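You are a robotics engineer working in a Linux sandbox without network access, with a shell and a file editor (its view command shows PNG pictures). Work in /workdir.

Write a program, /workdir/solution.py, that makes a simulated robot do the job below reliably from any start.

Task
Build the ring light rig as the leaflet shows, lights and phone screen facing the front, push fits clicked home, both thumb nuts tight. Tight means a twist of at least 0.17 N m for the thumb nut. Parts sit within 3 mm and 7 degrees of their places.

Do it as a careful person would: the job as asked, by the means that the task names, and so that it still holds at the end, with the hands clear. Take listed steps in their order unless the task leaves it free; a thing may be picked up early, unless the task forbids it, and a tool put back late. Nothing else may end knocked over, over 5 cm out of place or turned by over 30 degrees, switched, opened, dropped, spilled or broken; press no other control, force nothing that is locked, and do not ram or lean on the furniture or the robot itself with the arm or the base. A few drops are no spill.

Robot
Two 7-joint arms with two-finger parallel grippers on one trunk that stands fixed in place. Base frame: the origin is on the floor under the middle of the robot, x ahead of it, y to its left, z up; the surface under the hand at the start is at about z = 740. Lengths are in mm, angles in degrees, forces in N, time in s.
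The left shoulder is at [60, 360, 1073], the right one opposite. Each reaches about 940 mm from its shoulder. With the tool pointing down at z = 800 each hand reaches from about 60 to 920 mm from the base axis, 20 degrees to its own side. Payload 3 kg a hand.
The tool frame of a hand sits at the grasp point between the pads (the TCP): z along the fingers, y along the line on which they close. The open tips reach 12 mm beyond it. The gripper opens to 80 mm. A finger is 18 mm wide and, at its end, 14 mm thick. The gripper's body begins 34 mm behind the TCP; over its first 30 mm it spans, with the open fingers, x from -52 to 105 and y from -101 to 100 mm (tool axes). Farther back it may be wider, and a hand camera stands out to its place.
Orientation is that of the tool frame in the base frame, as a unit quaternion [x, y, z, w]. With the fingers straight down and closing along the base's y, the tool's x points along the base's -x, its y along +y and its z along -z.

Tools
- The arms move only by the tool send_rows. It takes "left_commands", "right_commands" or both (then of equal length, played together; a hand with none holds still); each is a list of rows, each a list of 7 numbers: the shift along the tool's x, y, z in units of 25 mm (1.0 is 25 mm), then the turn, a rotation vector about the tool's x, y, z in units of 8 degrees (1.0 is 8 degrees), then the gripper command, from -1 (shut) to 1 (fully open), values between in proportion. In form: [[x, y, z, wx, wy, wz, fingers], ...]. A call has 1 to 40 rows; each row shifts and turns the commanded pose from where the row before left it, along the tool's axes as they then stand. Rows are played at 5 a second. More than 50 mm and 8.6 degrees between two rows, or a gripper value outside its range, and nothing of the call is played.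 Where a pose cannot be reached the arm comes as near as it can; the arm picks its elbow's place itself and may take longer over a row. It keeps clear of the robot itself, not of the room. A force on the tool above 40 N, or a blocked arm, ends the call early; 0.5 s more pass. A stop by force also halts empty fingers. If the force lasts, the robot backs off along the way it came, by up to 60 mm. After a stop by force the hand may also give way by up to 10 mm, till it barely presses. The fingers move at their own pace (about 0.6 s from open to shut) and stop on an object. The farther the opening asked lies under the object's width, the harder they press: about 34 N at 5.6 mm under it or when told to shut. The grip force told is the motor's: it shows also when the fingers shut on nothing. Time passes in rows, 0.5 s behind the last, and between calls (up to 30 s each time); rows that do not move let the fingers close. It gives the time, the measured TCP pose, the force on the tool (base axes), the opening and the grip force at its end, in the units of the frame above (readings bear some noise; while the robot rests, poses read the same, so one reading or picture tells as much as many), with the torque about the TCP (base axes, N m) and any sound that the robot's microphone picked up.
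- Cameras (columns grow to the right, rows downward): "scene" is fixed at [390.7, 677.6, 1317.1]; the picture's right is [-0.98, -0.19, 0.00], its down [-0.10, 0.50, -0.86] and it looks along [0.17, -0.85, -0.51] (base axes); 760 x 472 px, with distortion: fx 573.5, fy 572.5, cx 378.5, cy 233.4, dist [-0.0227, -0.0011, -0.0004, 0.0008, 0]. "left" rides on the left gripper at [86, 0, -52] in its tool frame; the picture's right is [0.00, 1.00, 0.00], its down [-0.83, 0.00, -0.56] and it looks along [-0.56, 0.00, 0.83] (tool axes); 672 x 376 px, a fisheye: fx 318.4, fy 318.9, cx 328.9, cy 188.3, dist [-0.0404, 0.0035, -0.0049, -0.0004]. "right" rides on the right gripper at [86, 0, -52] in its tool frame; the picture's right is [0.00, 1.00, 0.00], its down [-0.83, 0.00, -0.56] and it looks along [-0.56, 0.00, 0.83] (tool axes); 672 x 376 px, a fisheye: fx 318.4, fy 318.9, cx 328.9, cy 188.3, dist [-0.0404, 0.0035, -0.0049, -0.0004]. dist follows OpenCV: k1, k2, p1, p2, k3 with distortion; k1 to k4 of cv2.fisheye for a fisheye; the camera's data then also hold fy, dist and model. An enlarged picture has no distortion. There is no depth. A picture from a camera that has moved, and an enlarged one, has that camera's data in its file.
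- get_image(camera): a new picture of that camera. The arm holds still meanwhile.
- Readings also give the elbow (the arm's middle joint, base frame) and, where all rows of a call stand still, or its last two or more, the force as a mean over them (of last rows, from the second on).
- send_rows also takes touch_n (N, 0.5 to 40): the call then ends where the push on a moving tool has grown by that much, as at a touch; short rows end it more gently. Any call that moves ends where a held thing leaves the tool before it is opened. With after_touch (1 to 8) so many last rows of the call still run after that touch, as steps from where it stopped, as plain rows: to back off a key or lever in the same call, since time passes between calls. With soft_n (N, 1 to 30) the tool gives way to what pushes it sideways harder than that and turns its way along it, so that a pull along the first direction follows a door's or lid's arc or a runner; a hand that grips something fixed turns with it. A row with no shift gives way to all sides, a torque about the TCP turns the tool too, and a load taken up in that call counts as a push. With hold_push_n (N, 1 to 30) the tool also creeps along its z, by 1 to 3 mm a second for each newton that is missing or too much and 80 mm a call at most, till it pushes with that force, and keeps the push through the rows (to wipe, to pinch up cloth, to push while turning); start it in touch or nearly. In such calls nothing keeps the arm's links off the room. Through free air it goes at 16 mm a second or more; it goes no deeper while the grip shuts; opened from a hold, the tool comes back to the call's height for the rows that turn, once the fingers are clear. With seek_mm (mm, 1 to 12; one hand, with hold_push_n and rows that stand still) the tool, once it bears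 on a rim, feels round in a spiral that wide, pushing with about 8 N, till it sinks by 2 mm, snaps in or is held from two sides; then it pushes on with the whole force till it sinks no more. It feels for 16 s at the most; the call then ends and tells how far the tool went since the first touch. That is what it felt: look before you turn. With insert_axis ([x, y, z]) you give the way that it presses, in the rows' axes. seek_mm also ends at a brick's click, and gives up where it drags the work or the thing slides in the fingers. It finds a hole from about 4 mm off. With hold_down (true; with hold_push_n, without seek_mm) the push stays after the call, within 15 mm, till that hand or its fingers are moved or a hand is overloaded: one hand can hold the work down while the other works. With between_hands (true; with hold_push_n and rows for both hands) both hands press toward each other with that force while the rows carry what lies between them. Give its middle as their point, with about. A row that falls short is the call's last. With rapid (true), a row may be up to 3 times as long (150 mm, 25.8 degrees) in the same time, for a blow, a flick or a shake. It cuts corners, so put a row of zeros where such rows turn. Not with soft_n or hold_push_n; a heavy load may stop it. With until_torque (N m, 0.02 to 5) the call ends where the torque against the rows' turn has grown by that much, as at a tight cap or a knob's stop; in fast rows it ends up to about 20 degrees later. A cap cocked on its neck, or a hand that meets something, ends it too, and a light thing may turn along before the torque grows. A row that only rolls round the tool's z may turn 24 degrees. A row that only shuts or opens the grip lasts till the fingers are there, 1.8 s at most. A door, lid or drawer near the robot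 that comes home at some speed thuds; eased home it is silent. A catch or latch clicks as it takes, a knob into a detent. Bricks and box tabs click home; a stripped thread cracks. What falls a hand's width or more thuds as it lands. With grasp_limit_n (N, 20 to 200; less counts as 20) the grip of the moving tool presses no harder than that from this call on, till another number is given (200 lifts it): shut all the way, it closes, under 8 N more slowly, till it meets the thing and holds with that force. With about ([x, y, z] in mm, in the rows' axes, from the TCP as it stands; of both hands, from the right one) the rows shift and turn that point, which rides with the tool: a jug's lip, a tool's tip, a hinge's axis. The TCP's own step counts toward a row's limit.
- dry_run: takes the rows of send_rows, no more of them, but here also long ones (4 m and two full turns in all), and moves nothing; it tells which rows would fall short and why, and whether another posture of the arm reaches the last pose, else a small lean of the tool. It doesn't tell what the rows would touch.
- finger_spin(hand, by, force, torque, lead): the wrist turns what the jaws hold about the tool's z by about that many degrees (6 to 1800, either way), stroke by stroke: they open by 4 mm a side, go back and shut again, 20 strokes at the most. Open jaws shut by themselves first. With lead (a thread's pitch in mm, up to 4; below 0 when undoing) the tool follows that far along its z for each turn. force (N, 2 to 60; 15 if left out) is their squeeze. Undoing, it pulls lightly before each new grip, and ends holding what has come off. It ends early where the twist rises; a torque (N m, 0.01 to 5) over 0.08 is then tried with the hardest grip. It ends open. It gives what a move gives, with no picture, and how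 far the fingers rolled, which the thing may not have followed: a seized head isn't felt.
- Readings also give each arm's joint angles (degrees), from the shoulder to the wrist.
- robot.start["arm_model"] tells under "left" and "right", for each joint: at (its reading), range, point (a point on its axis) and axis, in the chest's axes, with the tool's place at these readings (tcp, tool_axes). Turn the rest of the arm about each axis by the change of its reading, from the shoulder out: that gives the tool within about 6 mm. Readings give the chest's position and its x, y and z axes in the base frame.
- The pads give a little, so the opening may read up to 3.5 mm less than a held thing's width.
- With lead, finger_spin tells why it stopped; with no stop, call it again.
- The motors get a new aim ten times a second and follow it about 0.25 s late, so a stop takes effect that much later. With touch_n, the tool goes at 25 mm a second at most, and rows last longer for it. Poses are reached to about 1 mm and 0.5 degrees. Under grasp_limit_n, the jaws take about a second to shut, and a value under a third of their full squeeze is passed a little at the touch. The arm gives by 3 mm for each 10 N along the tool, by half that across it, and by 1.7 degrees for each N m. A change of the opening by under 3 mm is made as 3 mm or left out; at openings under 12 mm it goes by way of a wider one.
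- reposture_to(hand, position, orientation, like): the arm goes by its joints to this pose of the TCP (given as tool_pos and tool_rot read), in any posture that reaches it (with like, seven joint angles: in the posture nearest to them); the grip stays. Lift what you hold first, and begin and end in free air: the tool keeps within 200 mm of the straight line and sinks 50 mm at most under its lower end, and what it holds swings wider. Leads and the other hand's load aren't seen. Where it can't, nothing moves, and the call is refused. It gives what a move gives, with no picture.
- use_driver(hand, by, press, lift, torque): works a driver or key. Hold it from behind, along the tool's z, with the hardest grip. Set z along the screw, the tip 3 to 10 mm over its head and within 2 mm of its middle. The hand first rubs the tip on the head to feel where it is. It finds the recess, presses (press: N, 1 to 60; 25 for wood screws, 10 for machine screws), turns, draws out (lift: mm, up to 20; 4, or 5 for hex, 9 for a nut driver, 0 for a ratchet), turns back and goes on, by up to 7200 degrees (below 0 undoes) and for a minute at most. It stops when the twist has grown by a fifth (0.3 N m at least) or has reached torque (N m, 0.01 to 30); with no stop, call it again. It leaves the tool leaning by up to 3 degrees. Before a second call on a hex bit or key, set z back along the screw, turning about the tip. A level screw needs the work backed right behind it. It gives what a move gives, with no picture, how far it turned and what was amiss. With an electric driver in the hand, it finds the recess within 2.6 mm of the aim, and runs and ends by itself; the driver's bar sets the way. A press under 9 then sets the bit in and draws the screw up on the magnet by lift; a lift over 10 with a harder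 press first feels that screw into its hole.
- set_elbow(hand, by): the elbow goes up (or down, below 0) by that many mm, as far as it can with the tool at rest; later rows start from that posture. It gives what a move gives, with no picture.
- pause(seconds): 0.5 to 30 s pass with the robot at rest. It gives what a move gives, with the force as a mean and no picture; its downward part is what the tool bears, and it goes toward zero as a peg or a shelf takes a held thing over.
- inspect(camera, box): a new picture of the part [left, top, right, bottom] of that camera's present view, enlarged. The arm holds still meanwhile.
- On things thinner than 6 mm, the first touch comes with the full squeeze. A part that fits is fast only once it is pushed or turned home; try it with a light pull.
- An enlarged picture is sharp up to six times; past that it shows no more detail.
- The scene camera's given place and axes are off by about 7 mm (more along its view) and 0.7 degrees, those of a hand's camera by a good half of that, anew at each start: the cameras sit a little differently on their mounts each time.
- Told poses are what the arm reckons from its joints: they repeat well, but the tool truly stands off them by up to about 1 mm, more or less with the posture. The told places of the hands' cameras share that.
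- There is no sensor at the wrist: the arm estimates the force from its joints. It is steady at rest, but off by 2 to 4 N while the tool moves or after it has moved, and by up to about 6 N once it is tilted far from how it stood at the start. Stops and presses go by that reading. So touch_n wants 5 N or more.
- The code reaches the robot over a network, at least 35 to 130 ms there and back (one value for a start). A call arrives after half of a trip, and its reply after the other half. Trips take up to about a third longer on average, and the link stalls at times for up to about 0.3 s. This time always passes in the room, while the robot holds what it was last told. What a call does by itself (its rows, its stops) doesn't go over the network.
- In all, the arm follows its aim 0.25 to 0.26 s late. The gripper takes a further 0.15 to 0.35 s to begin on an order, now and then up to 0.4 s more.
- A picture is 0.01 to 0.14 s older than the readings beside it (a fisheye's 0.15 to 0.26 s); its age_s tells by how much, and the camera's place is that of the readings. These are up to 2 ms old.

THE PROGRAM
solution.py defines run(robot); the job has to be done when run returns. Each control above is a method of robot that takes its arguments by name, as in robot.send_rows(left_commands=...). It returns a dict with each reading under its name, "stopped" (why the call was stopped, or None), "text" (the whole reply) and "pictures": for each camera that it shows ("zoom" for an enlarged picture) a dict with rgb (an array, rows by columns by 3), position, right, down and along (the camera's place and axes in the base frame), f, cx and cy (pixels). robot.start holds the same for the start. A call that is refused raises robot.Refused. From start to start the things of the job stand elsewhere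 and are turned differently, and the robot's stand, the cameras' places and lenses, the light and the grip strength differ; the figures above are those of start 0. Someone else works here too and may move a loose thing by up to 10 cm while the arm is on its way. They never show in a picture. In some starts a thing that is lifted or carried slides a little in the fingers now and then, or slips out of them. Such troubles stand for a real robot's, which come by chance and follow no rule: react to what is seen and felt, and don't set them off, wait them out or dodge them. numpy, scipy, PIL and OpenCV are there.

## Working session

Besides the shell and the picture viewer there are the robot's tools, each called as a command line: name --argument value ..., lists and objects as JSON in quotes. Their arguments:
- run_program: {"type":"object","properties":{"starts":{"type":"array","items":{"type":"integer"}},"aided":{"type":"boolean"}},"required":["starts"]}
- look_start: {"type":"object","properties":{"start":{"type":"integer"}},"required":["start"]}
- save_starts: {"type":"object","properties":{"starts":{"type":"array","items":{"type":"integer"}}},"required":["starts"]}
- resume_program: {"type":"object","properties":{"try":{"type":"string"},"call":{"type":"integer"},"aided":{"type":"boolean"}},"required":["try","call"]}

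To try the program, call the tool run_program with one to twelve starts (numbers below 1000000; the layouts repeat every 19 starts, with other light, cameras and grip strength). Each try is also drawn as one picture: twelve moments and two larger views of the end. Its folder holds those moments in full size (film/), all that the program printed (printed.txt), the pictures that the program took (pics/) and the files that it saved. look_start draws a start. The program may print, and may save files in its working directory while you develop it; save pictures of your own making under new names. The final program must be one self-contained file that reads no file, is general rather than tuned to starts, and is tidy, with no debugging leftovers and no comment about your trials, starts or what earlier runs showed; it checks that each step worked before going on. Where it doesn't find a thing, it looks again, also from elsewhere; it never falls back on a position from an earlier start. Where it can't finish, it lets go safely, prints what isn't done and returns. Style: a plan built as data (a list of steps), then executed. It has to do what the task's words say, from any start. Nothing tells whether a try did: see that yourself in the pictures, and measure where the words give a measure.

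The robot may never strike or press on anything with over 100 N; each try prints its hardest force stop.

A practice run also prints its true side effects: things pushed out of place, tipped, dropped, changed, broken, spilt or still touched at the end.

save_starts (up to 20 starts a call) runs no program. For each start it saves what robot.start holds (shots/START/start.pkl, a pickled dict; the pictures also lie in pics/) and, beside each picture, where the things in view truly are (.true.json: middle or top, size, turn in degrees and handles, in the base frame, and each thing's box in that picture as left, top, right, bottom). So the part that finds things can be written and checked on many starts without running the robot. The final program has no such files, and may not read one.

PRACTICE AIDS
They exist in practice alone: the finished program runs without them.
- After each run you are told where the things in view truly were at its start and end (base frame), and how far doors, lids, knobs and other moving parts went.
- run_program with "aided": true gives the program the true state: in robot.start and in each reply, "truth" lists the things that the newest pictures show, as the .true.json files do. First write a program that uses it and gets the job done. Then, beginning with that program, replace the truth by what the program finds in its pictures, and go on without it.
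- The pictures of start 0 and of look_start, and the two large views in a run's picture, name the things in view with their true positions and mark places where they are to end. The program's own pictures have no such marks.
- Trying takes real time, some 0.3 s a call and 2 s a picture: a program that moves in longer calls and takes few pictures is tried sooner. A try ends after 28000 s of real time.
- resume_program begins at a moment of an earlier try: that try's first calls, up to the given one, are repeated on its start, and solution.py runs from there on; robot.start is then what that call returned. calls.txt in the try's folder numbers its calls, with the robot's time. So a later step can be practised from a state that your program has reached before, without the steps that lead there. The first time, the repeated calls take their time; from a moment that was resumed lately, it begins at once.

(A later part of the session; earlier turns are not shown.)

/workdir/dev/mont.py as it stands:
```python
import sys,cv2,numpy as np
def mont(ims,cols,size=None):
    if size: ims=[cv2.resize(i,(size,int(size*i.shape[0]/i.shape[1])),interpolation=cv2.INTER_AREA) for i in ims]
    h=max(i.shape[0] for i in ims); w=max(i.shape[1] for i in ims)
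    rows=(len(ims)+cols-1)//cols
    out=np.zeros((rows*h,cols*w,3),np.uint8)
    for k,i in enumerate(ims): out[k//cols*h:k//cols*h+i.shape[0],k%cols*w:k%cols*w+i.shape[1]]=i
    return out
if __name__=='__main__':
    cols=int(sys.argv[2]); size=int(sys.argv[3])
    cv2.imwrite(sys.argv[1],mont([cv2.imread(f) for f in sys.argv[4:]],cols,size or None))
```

View /workdir/dev/m1.png

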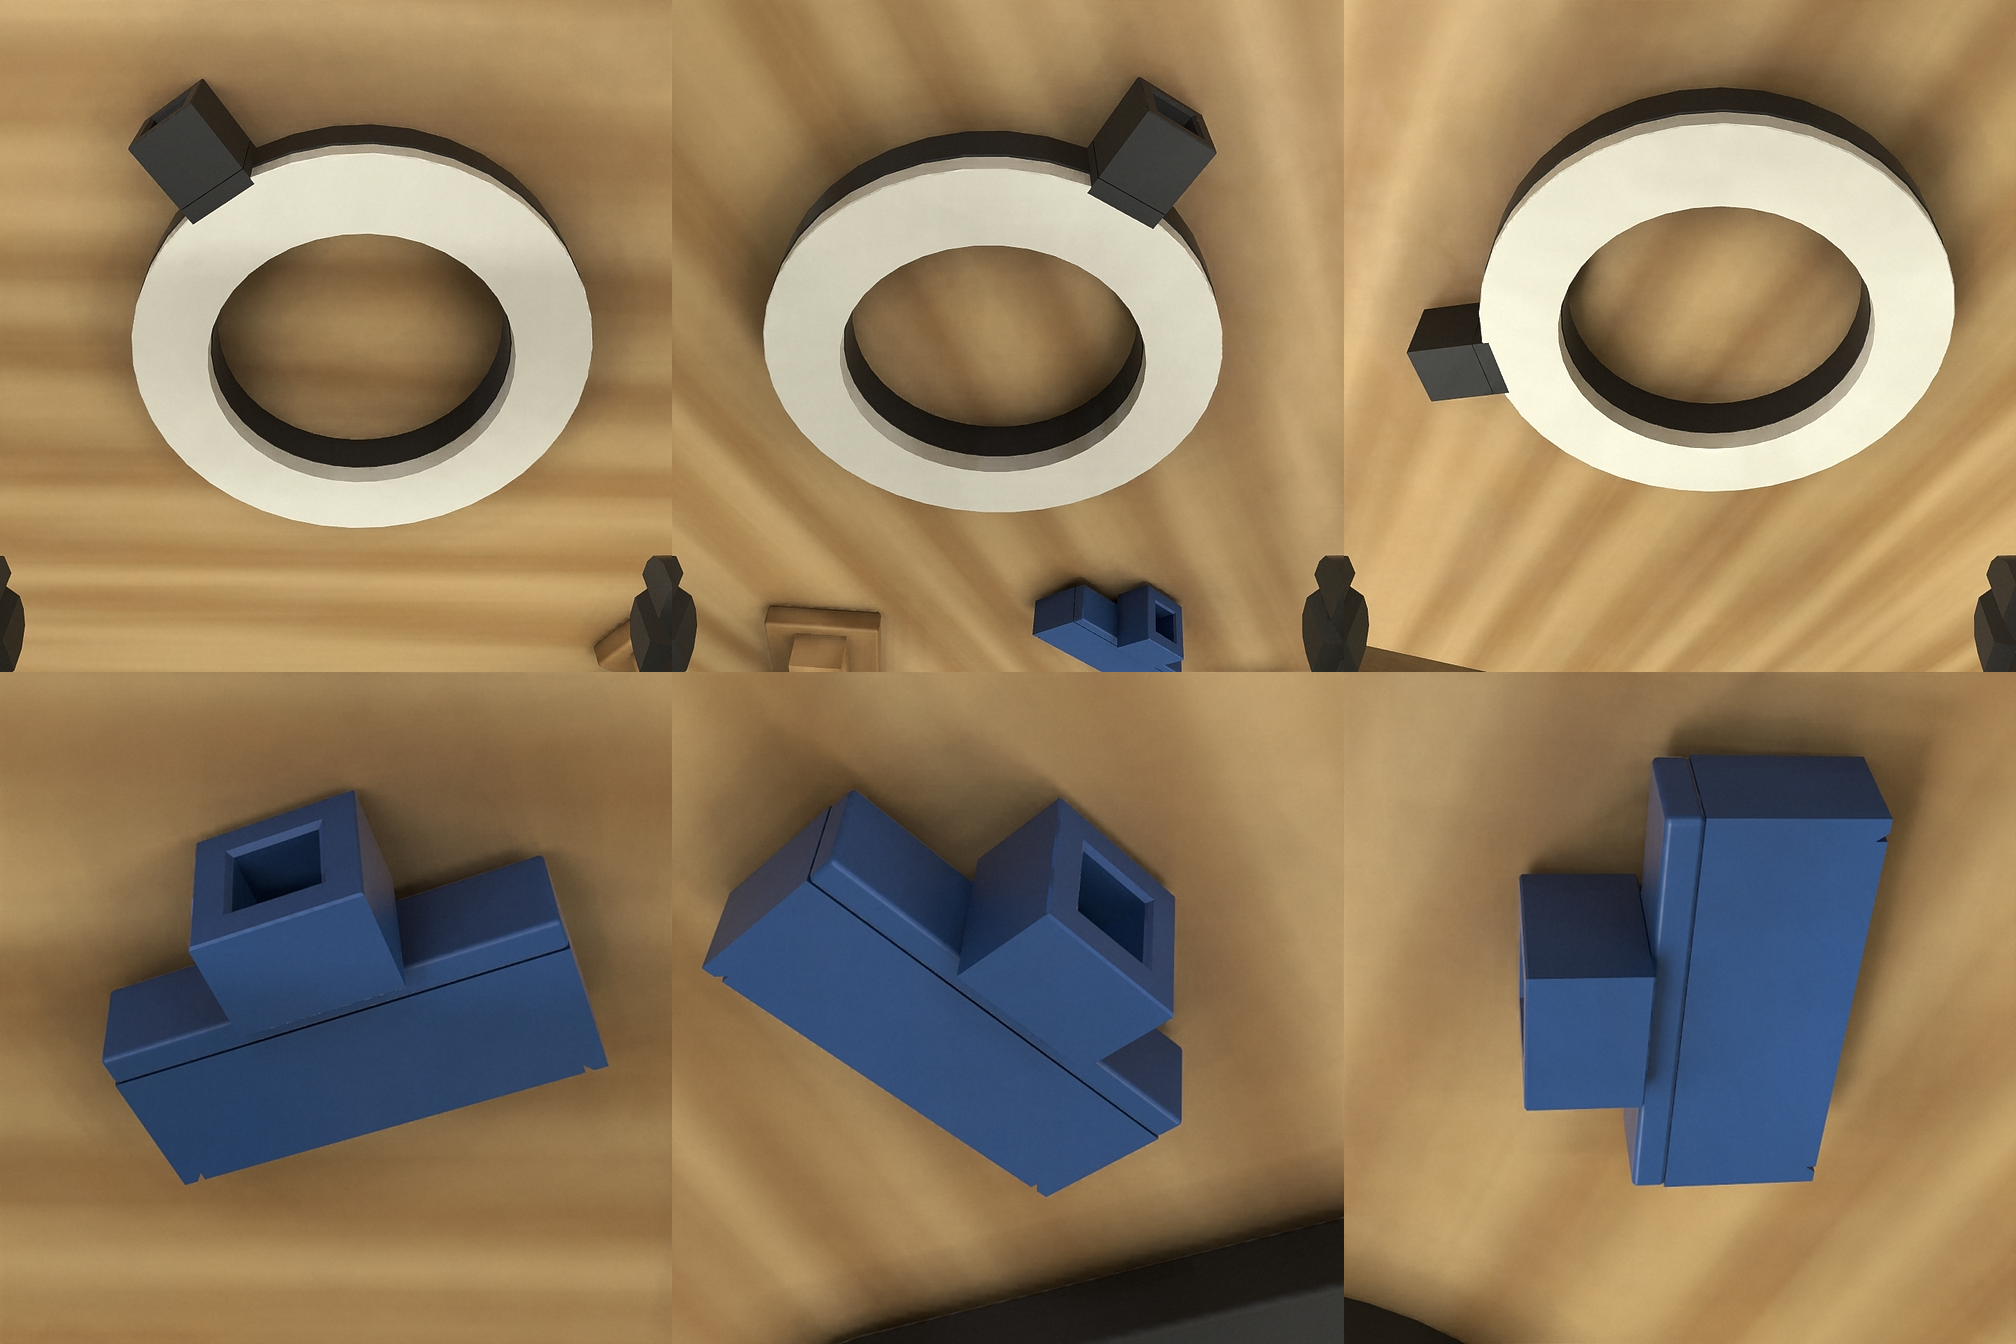

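View /workdir/dev/m2.png

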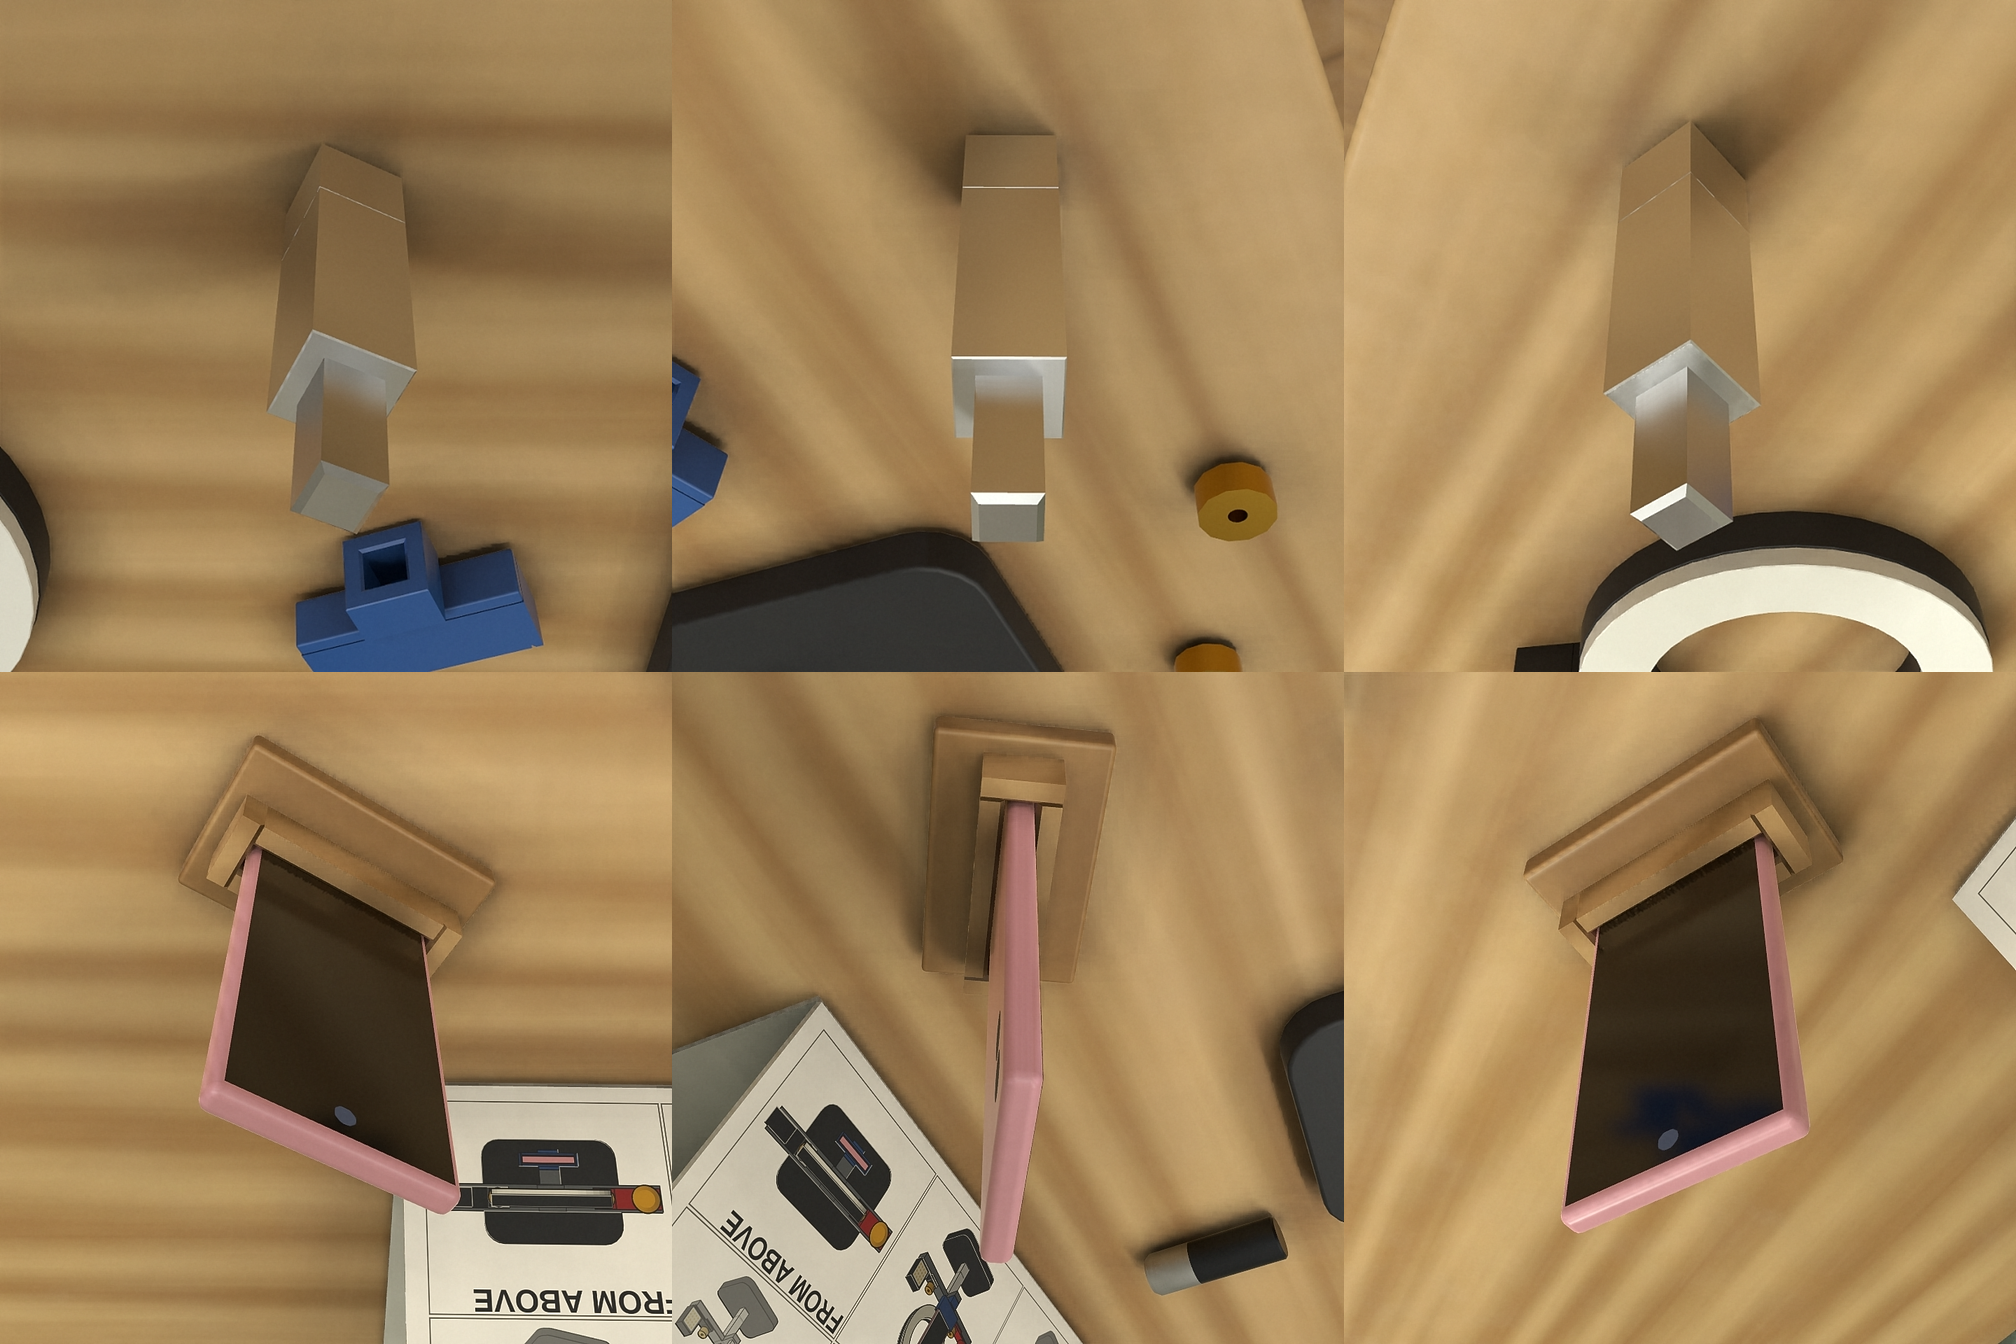

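View /workdir/dev/m3.png

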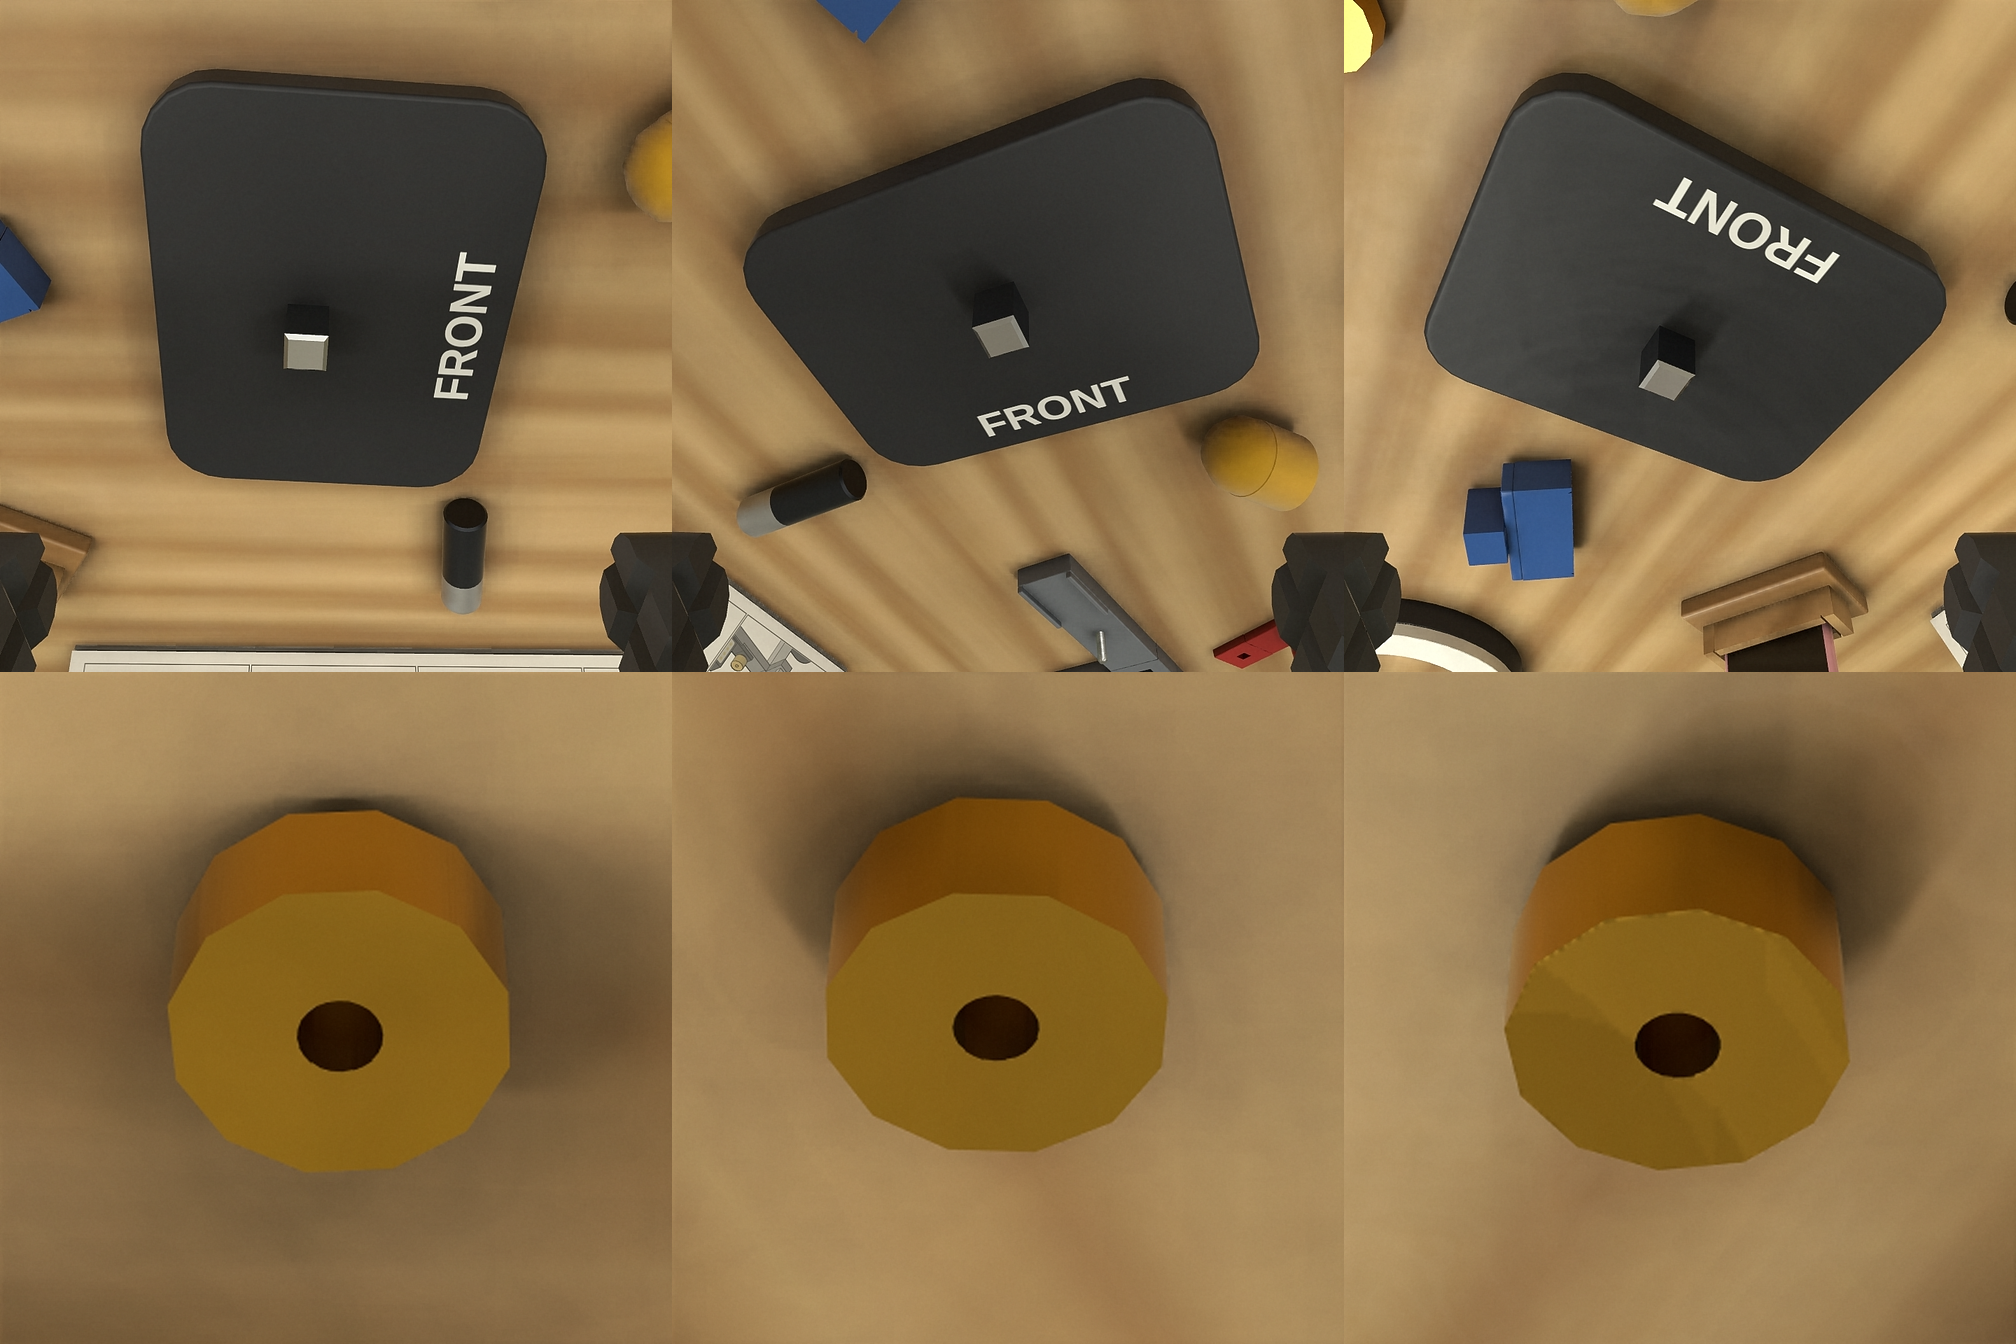

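View /workdir/dev/m4.png

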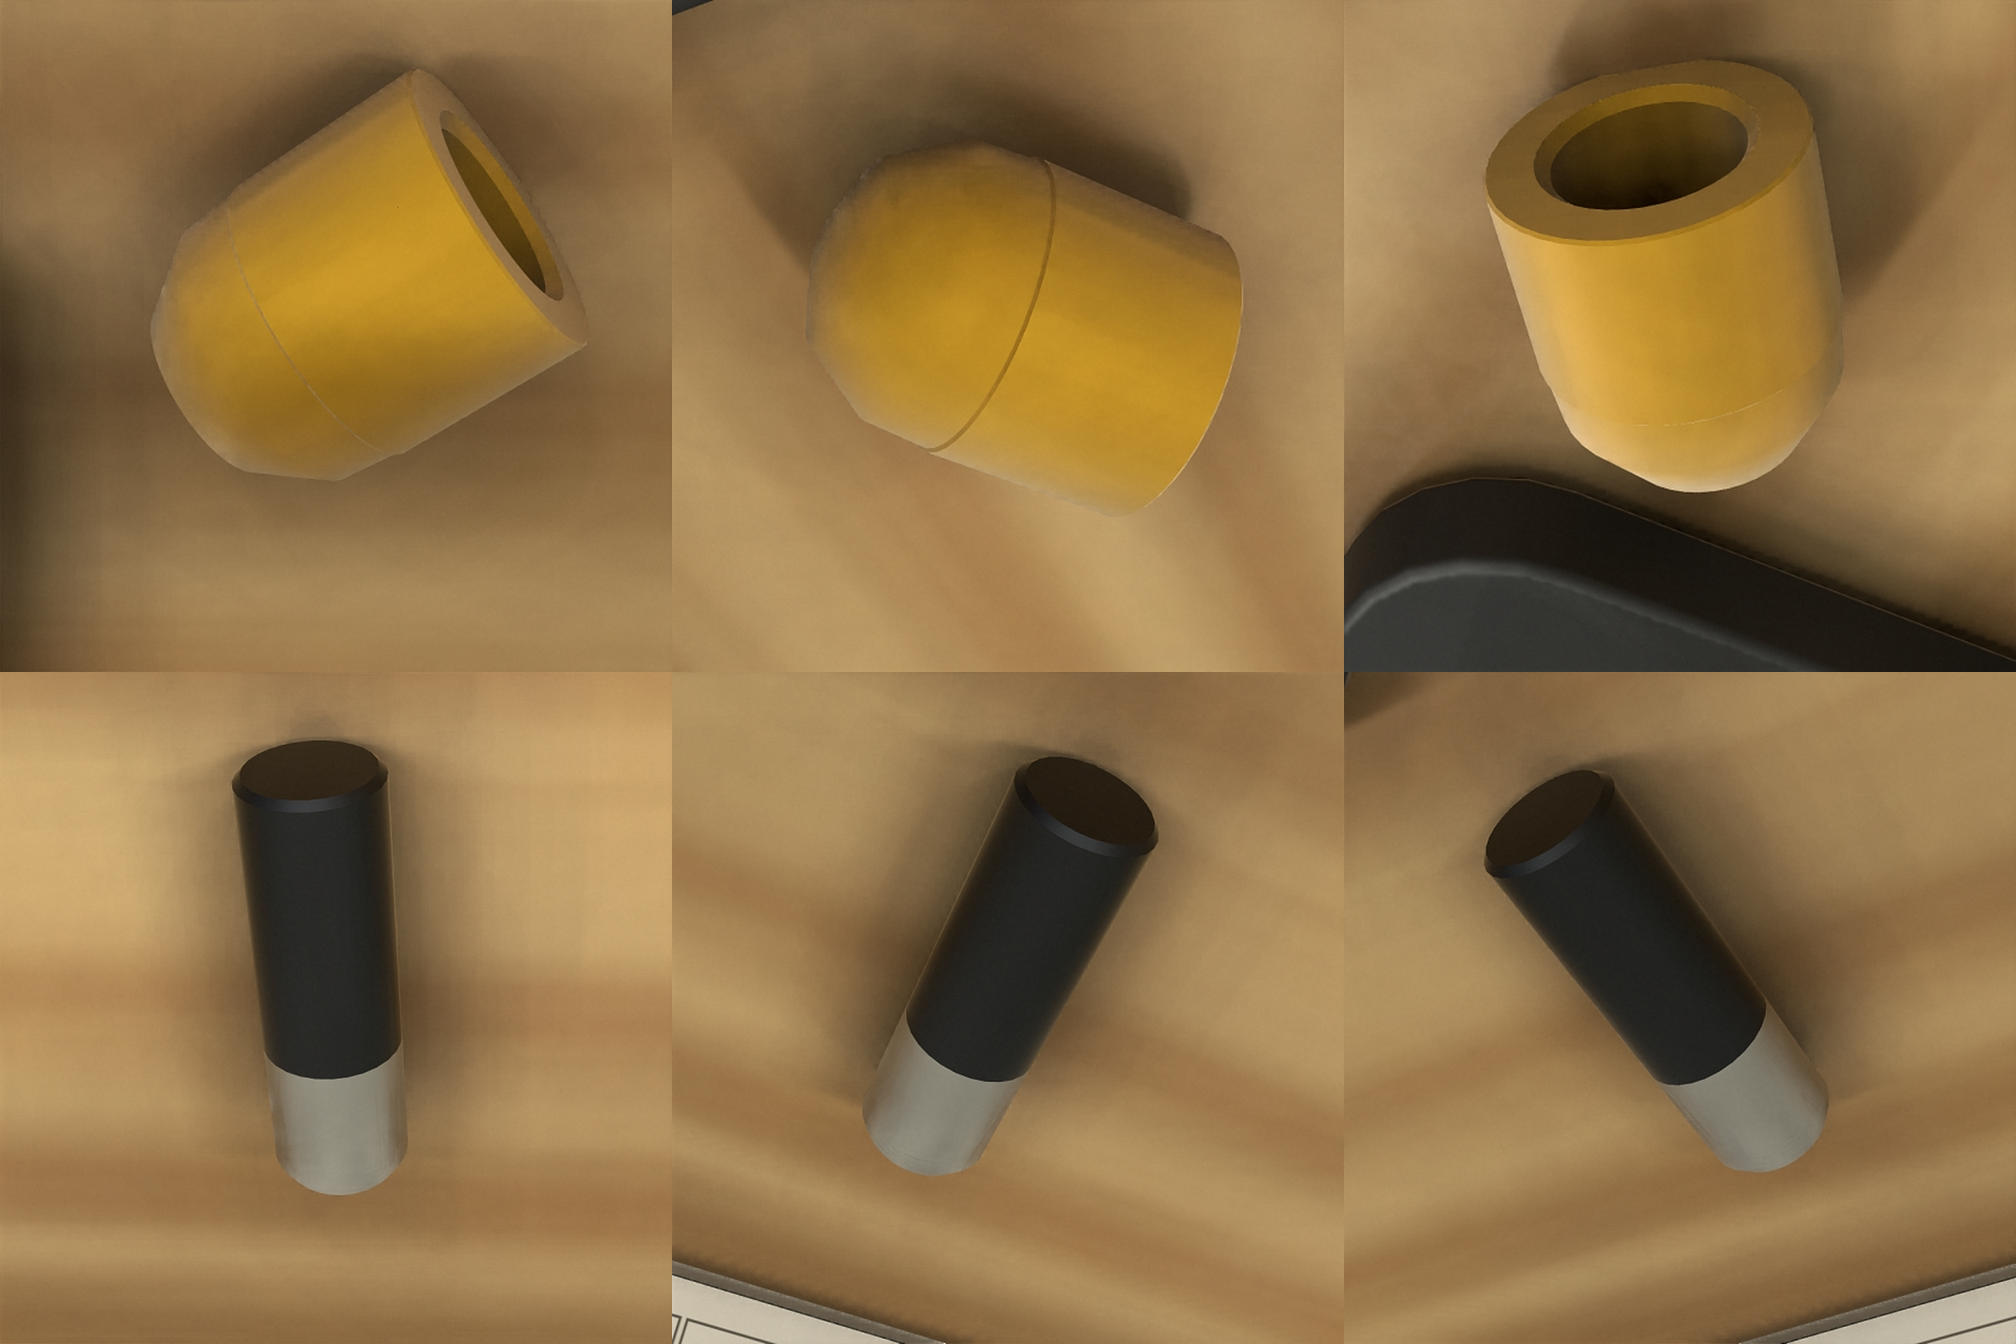

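View /workdir/dev/m5.png

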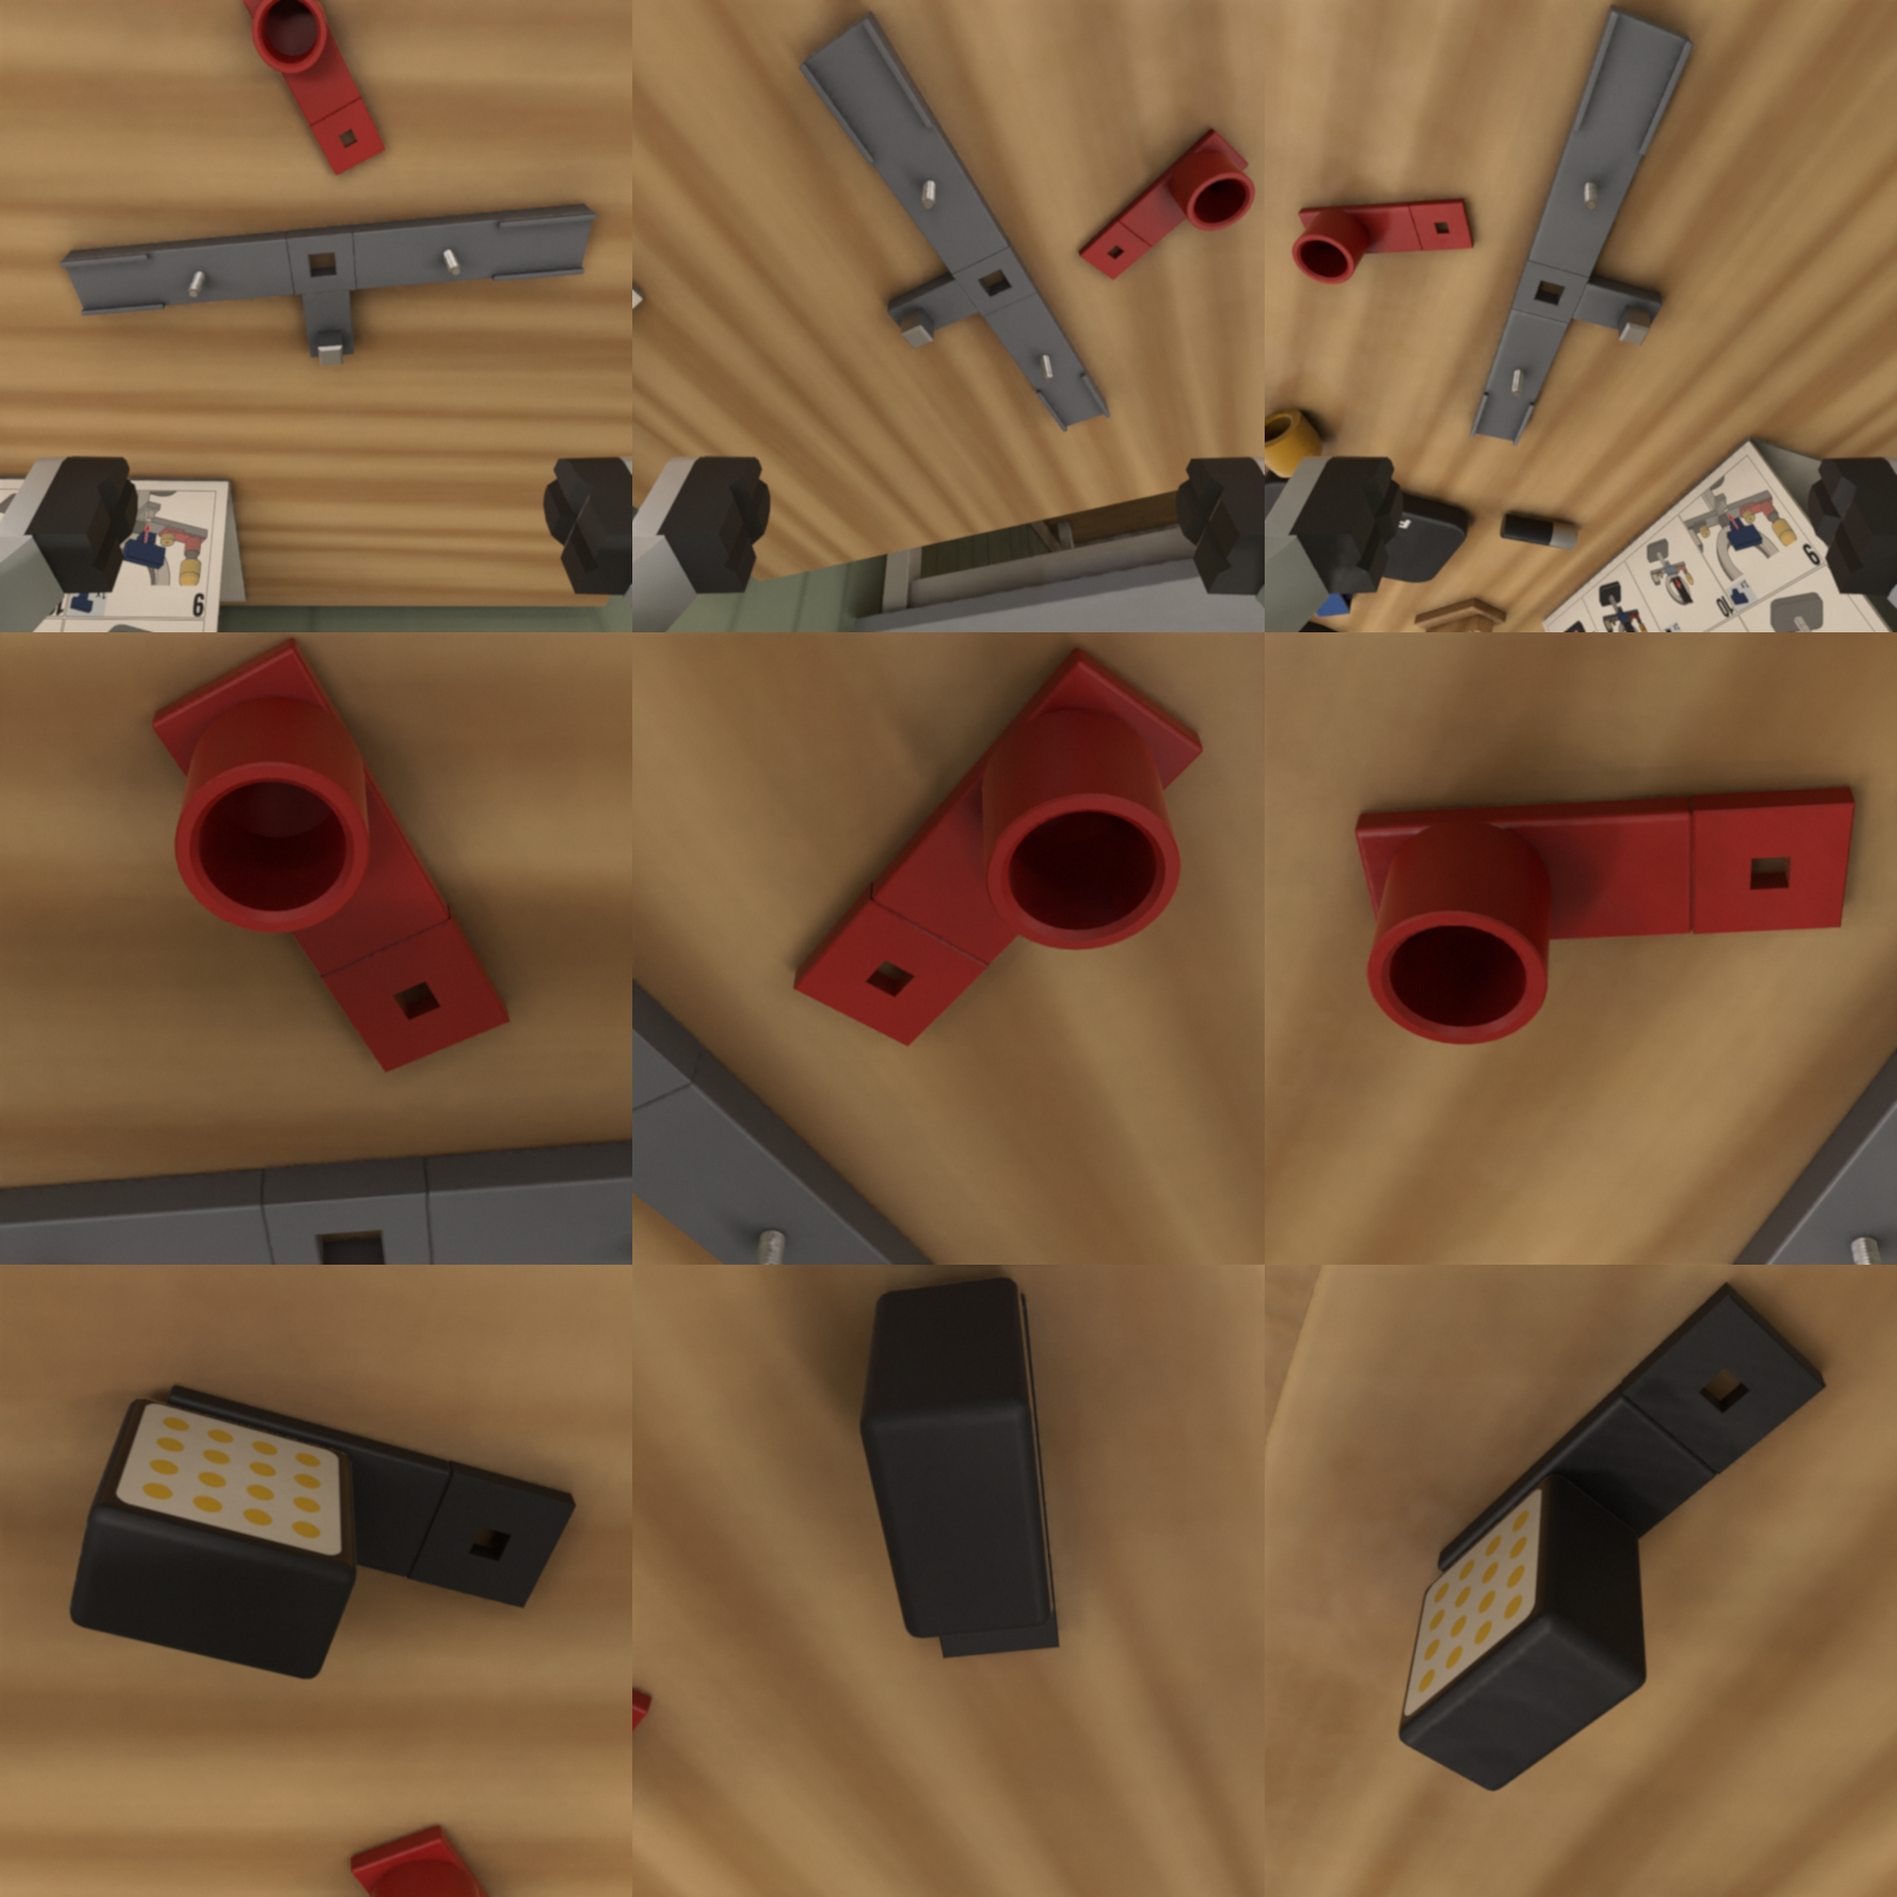

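```bash
cd /workdir; python3 dev/mont.py dev/m1.png 3 0 shots/{1,2,3,4,5,6,7,8,9,10,11,12}/pics/000_right.png; python3 dev/mont.py dev/m2.png 3 600 shots/{1,4,6,9,10,11,14,15,18}/pics/000_scene.png
```

```text
(no output)
```

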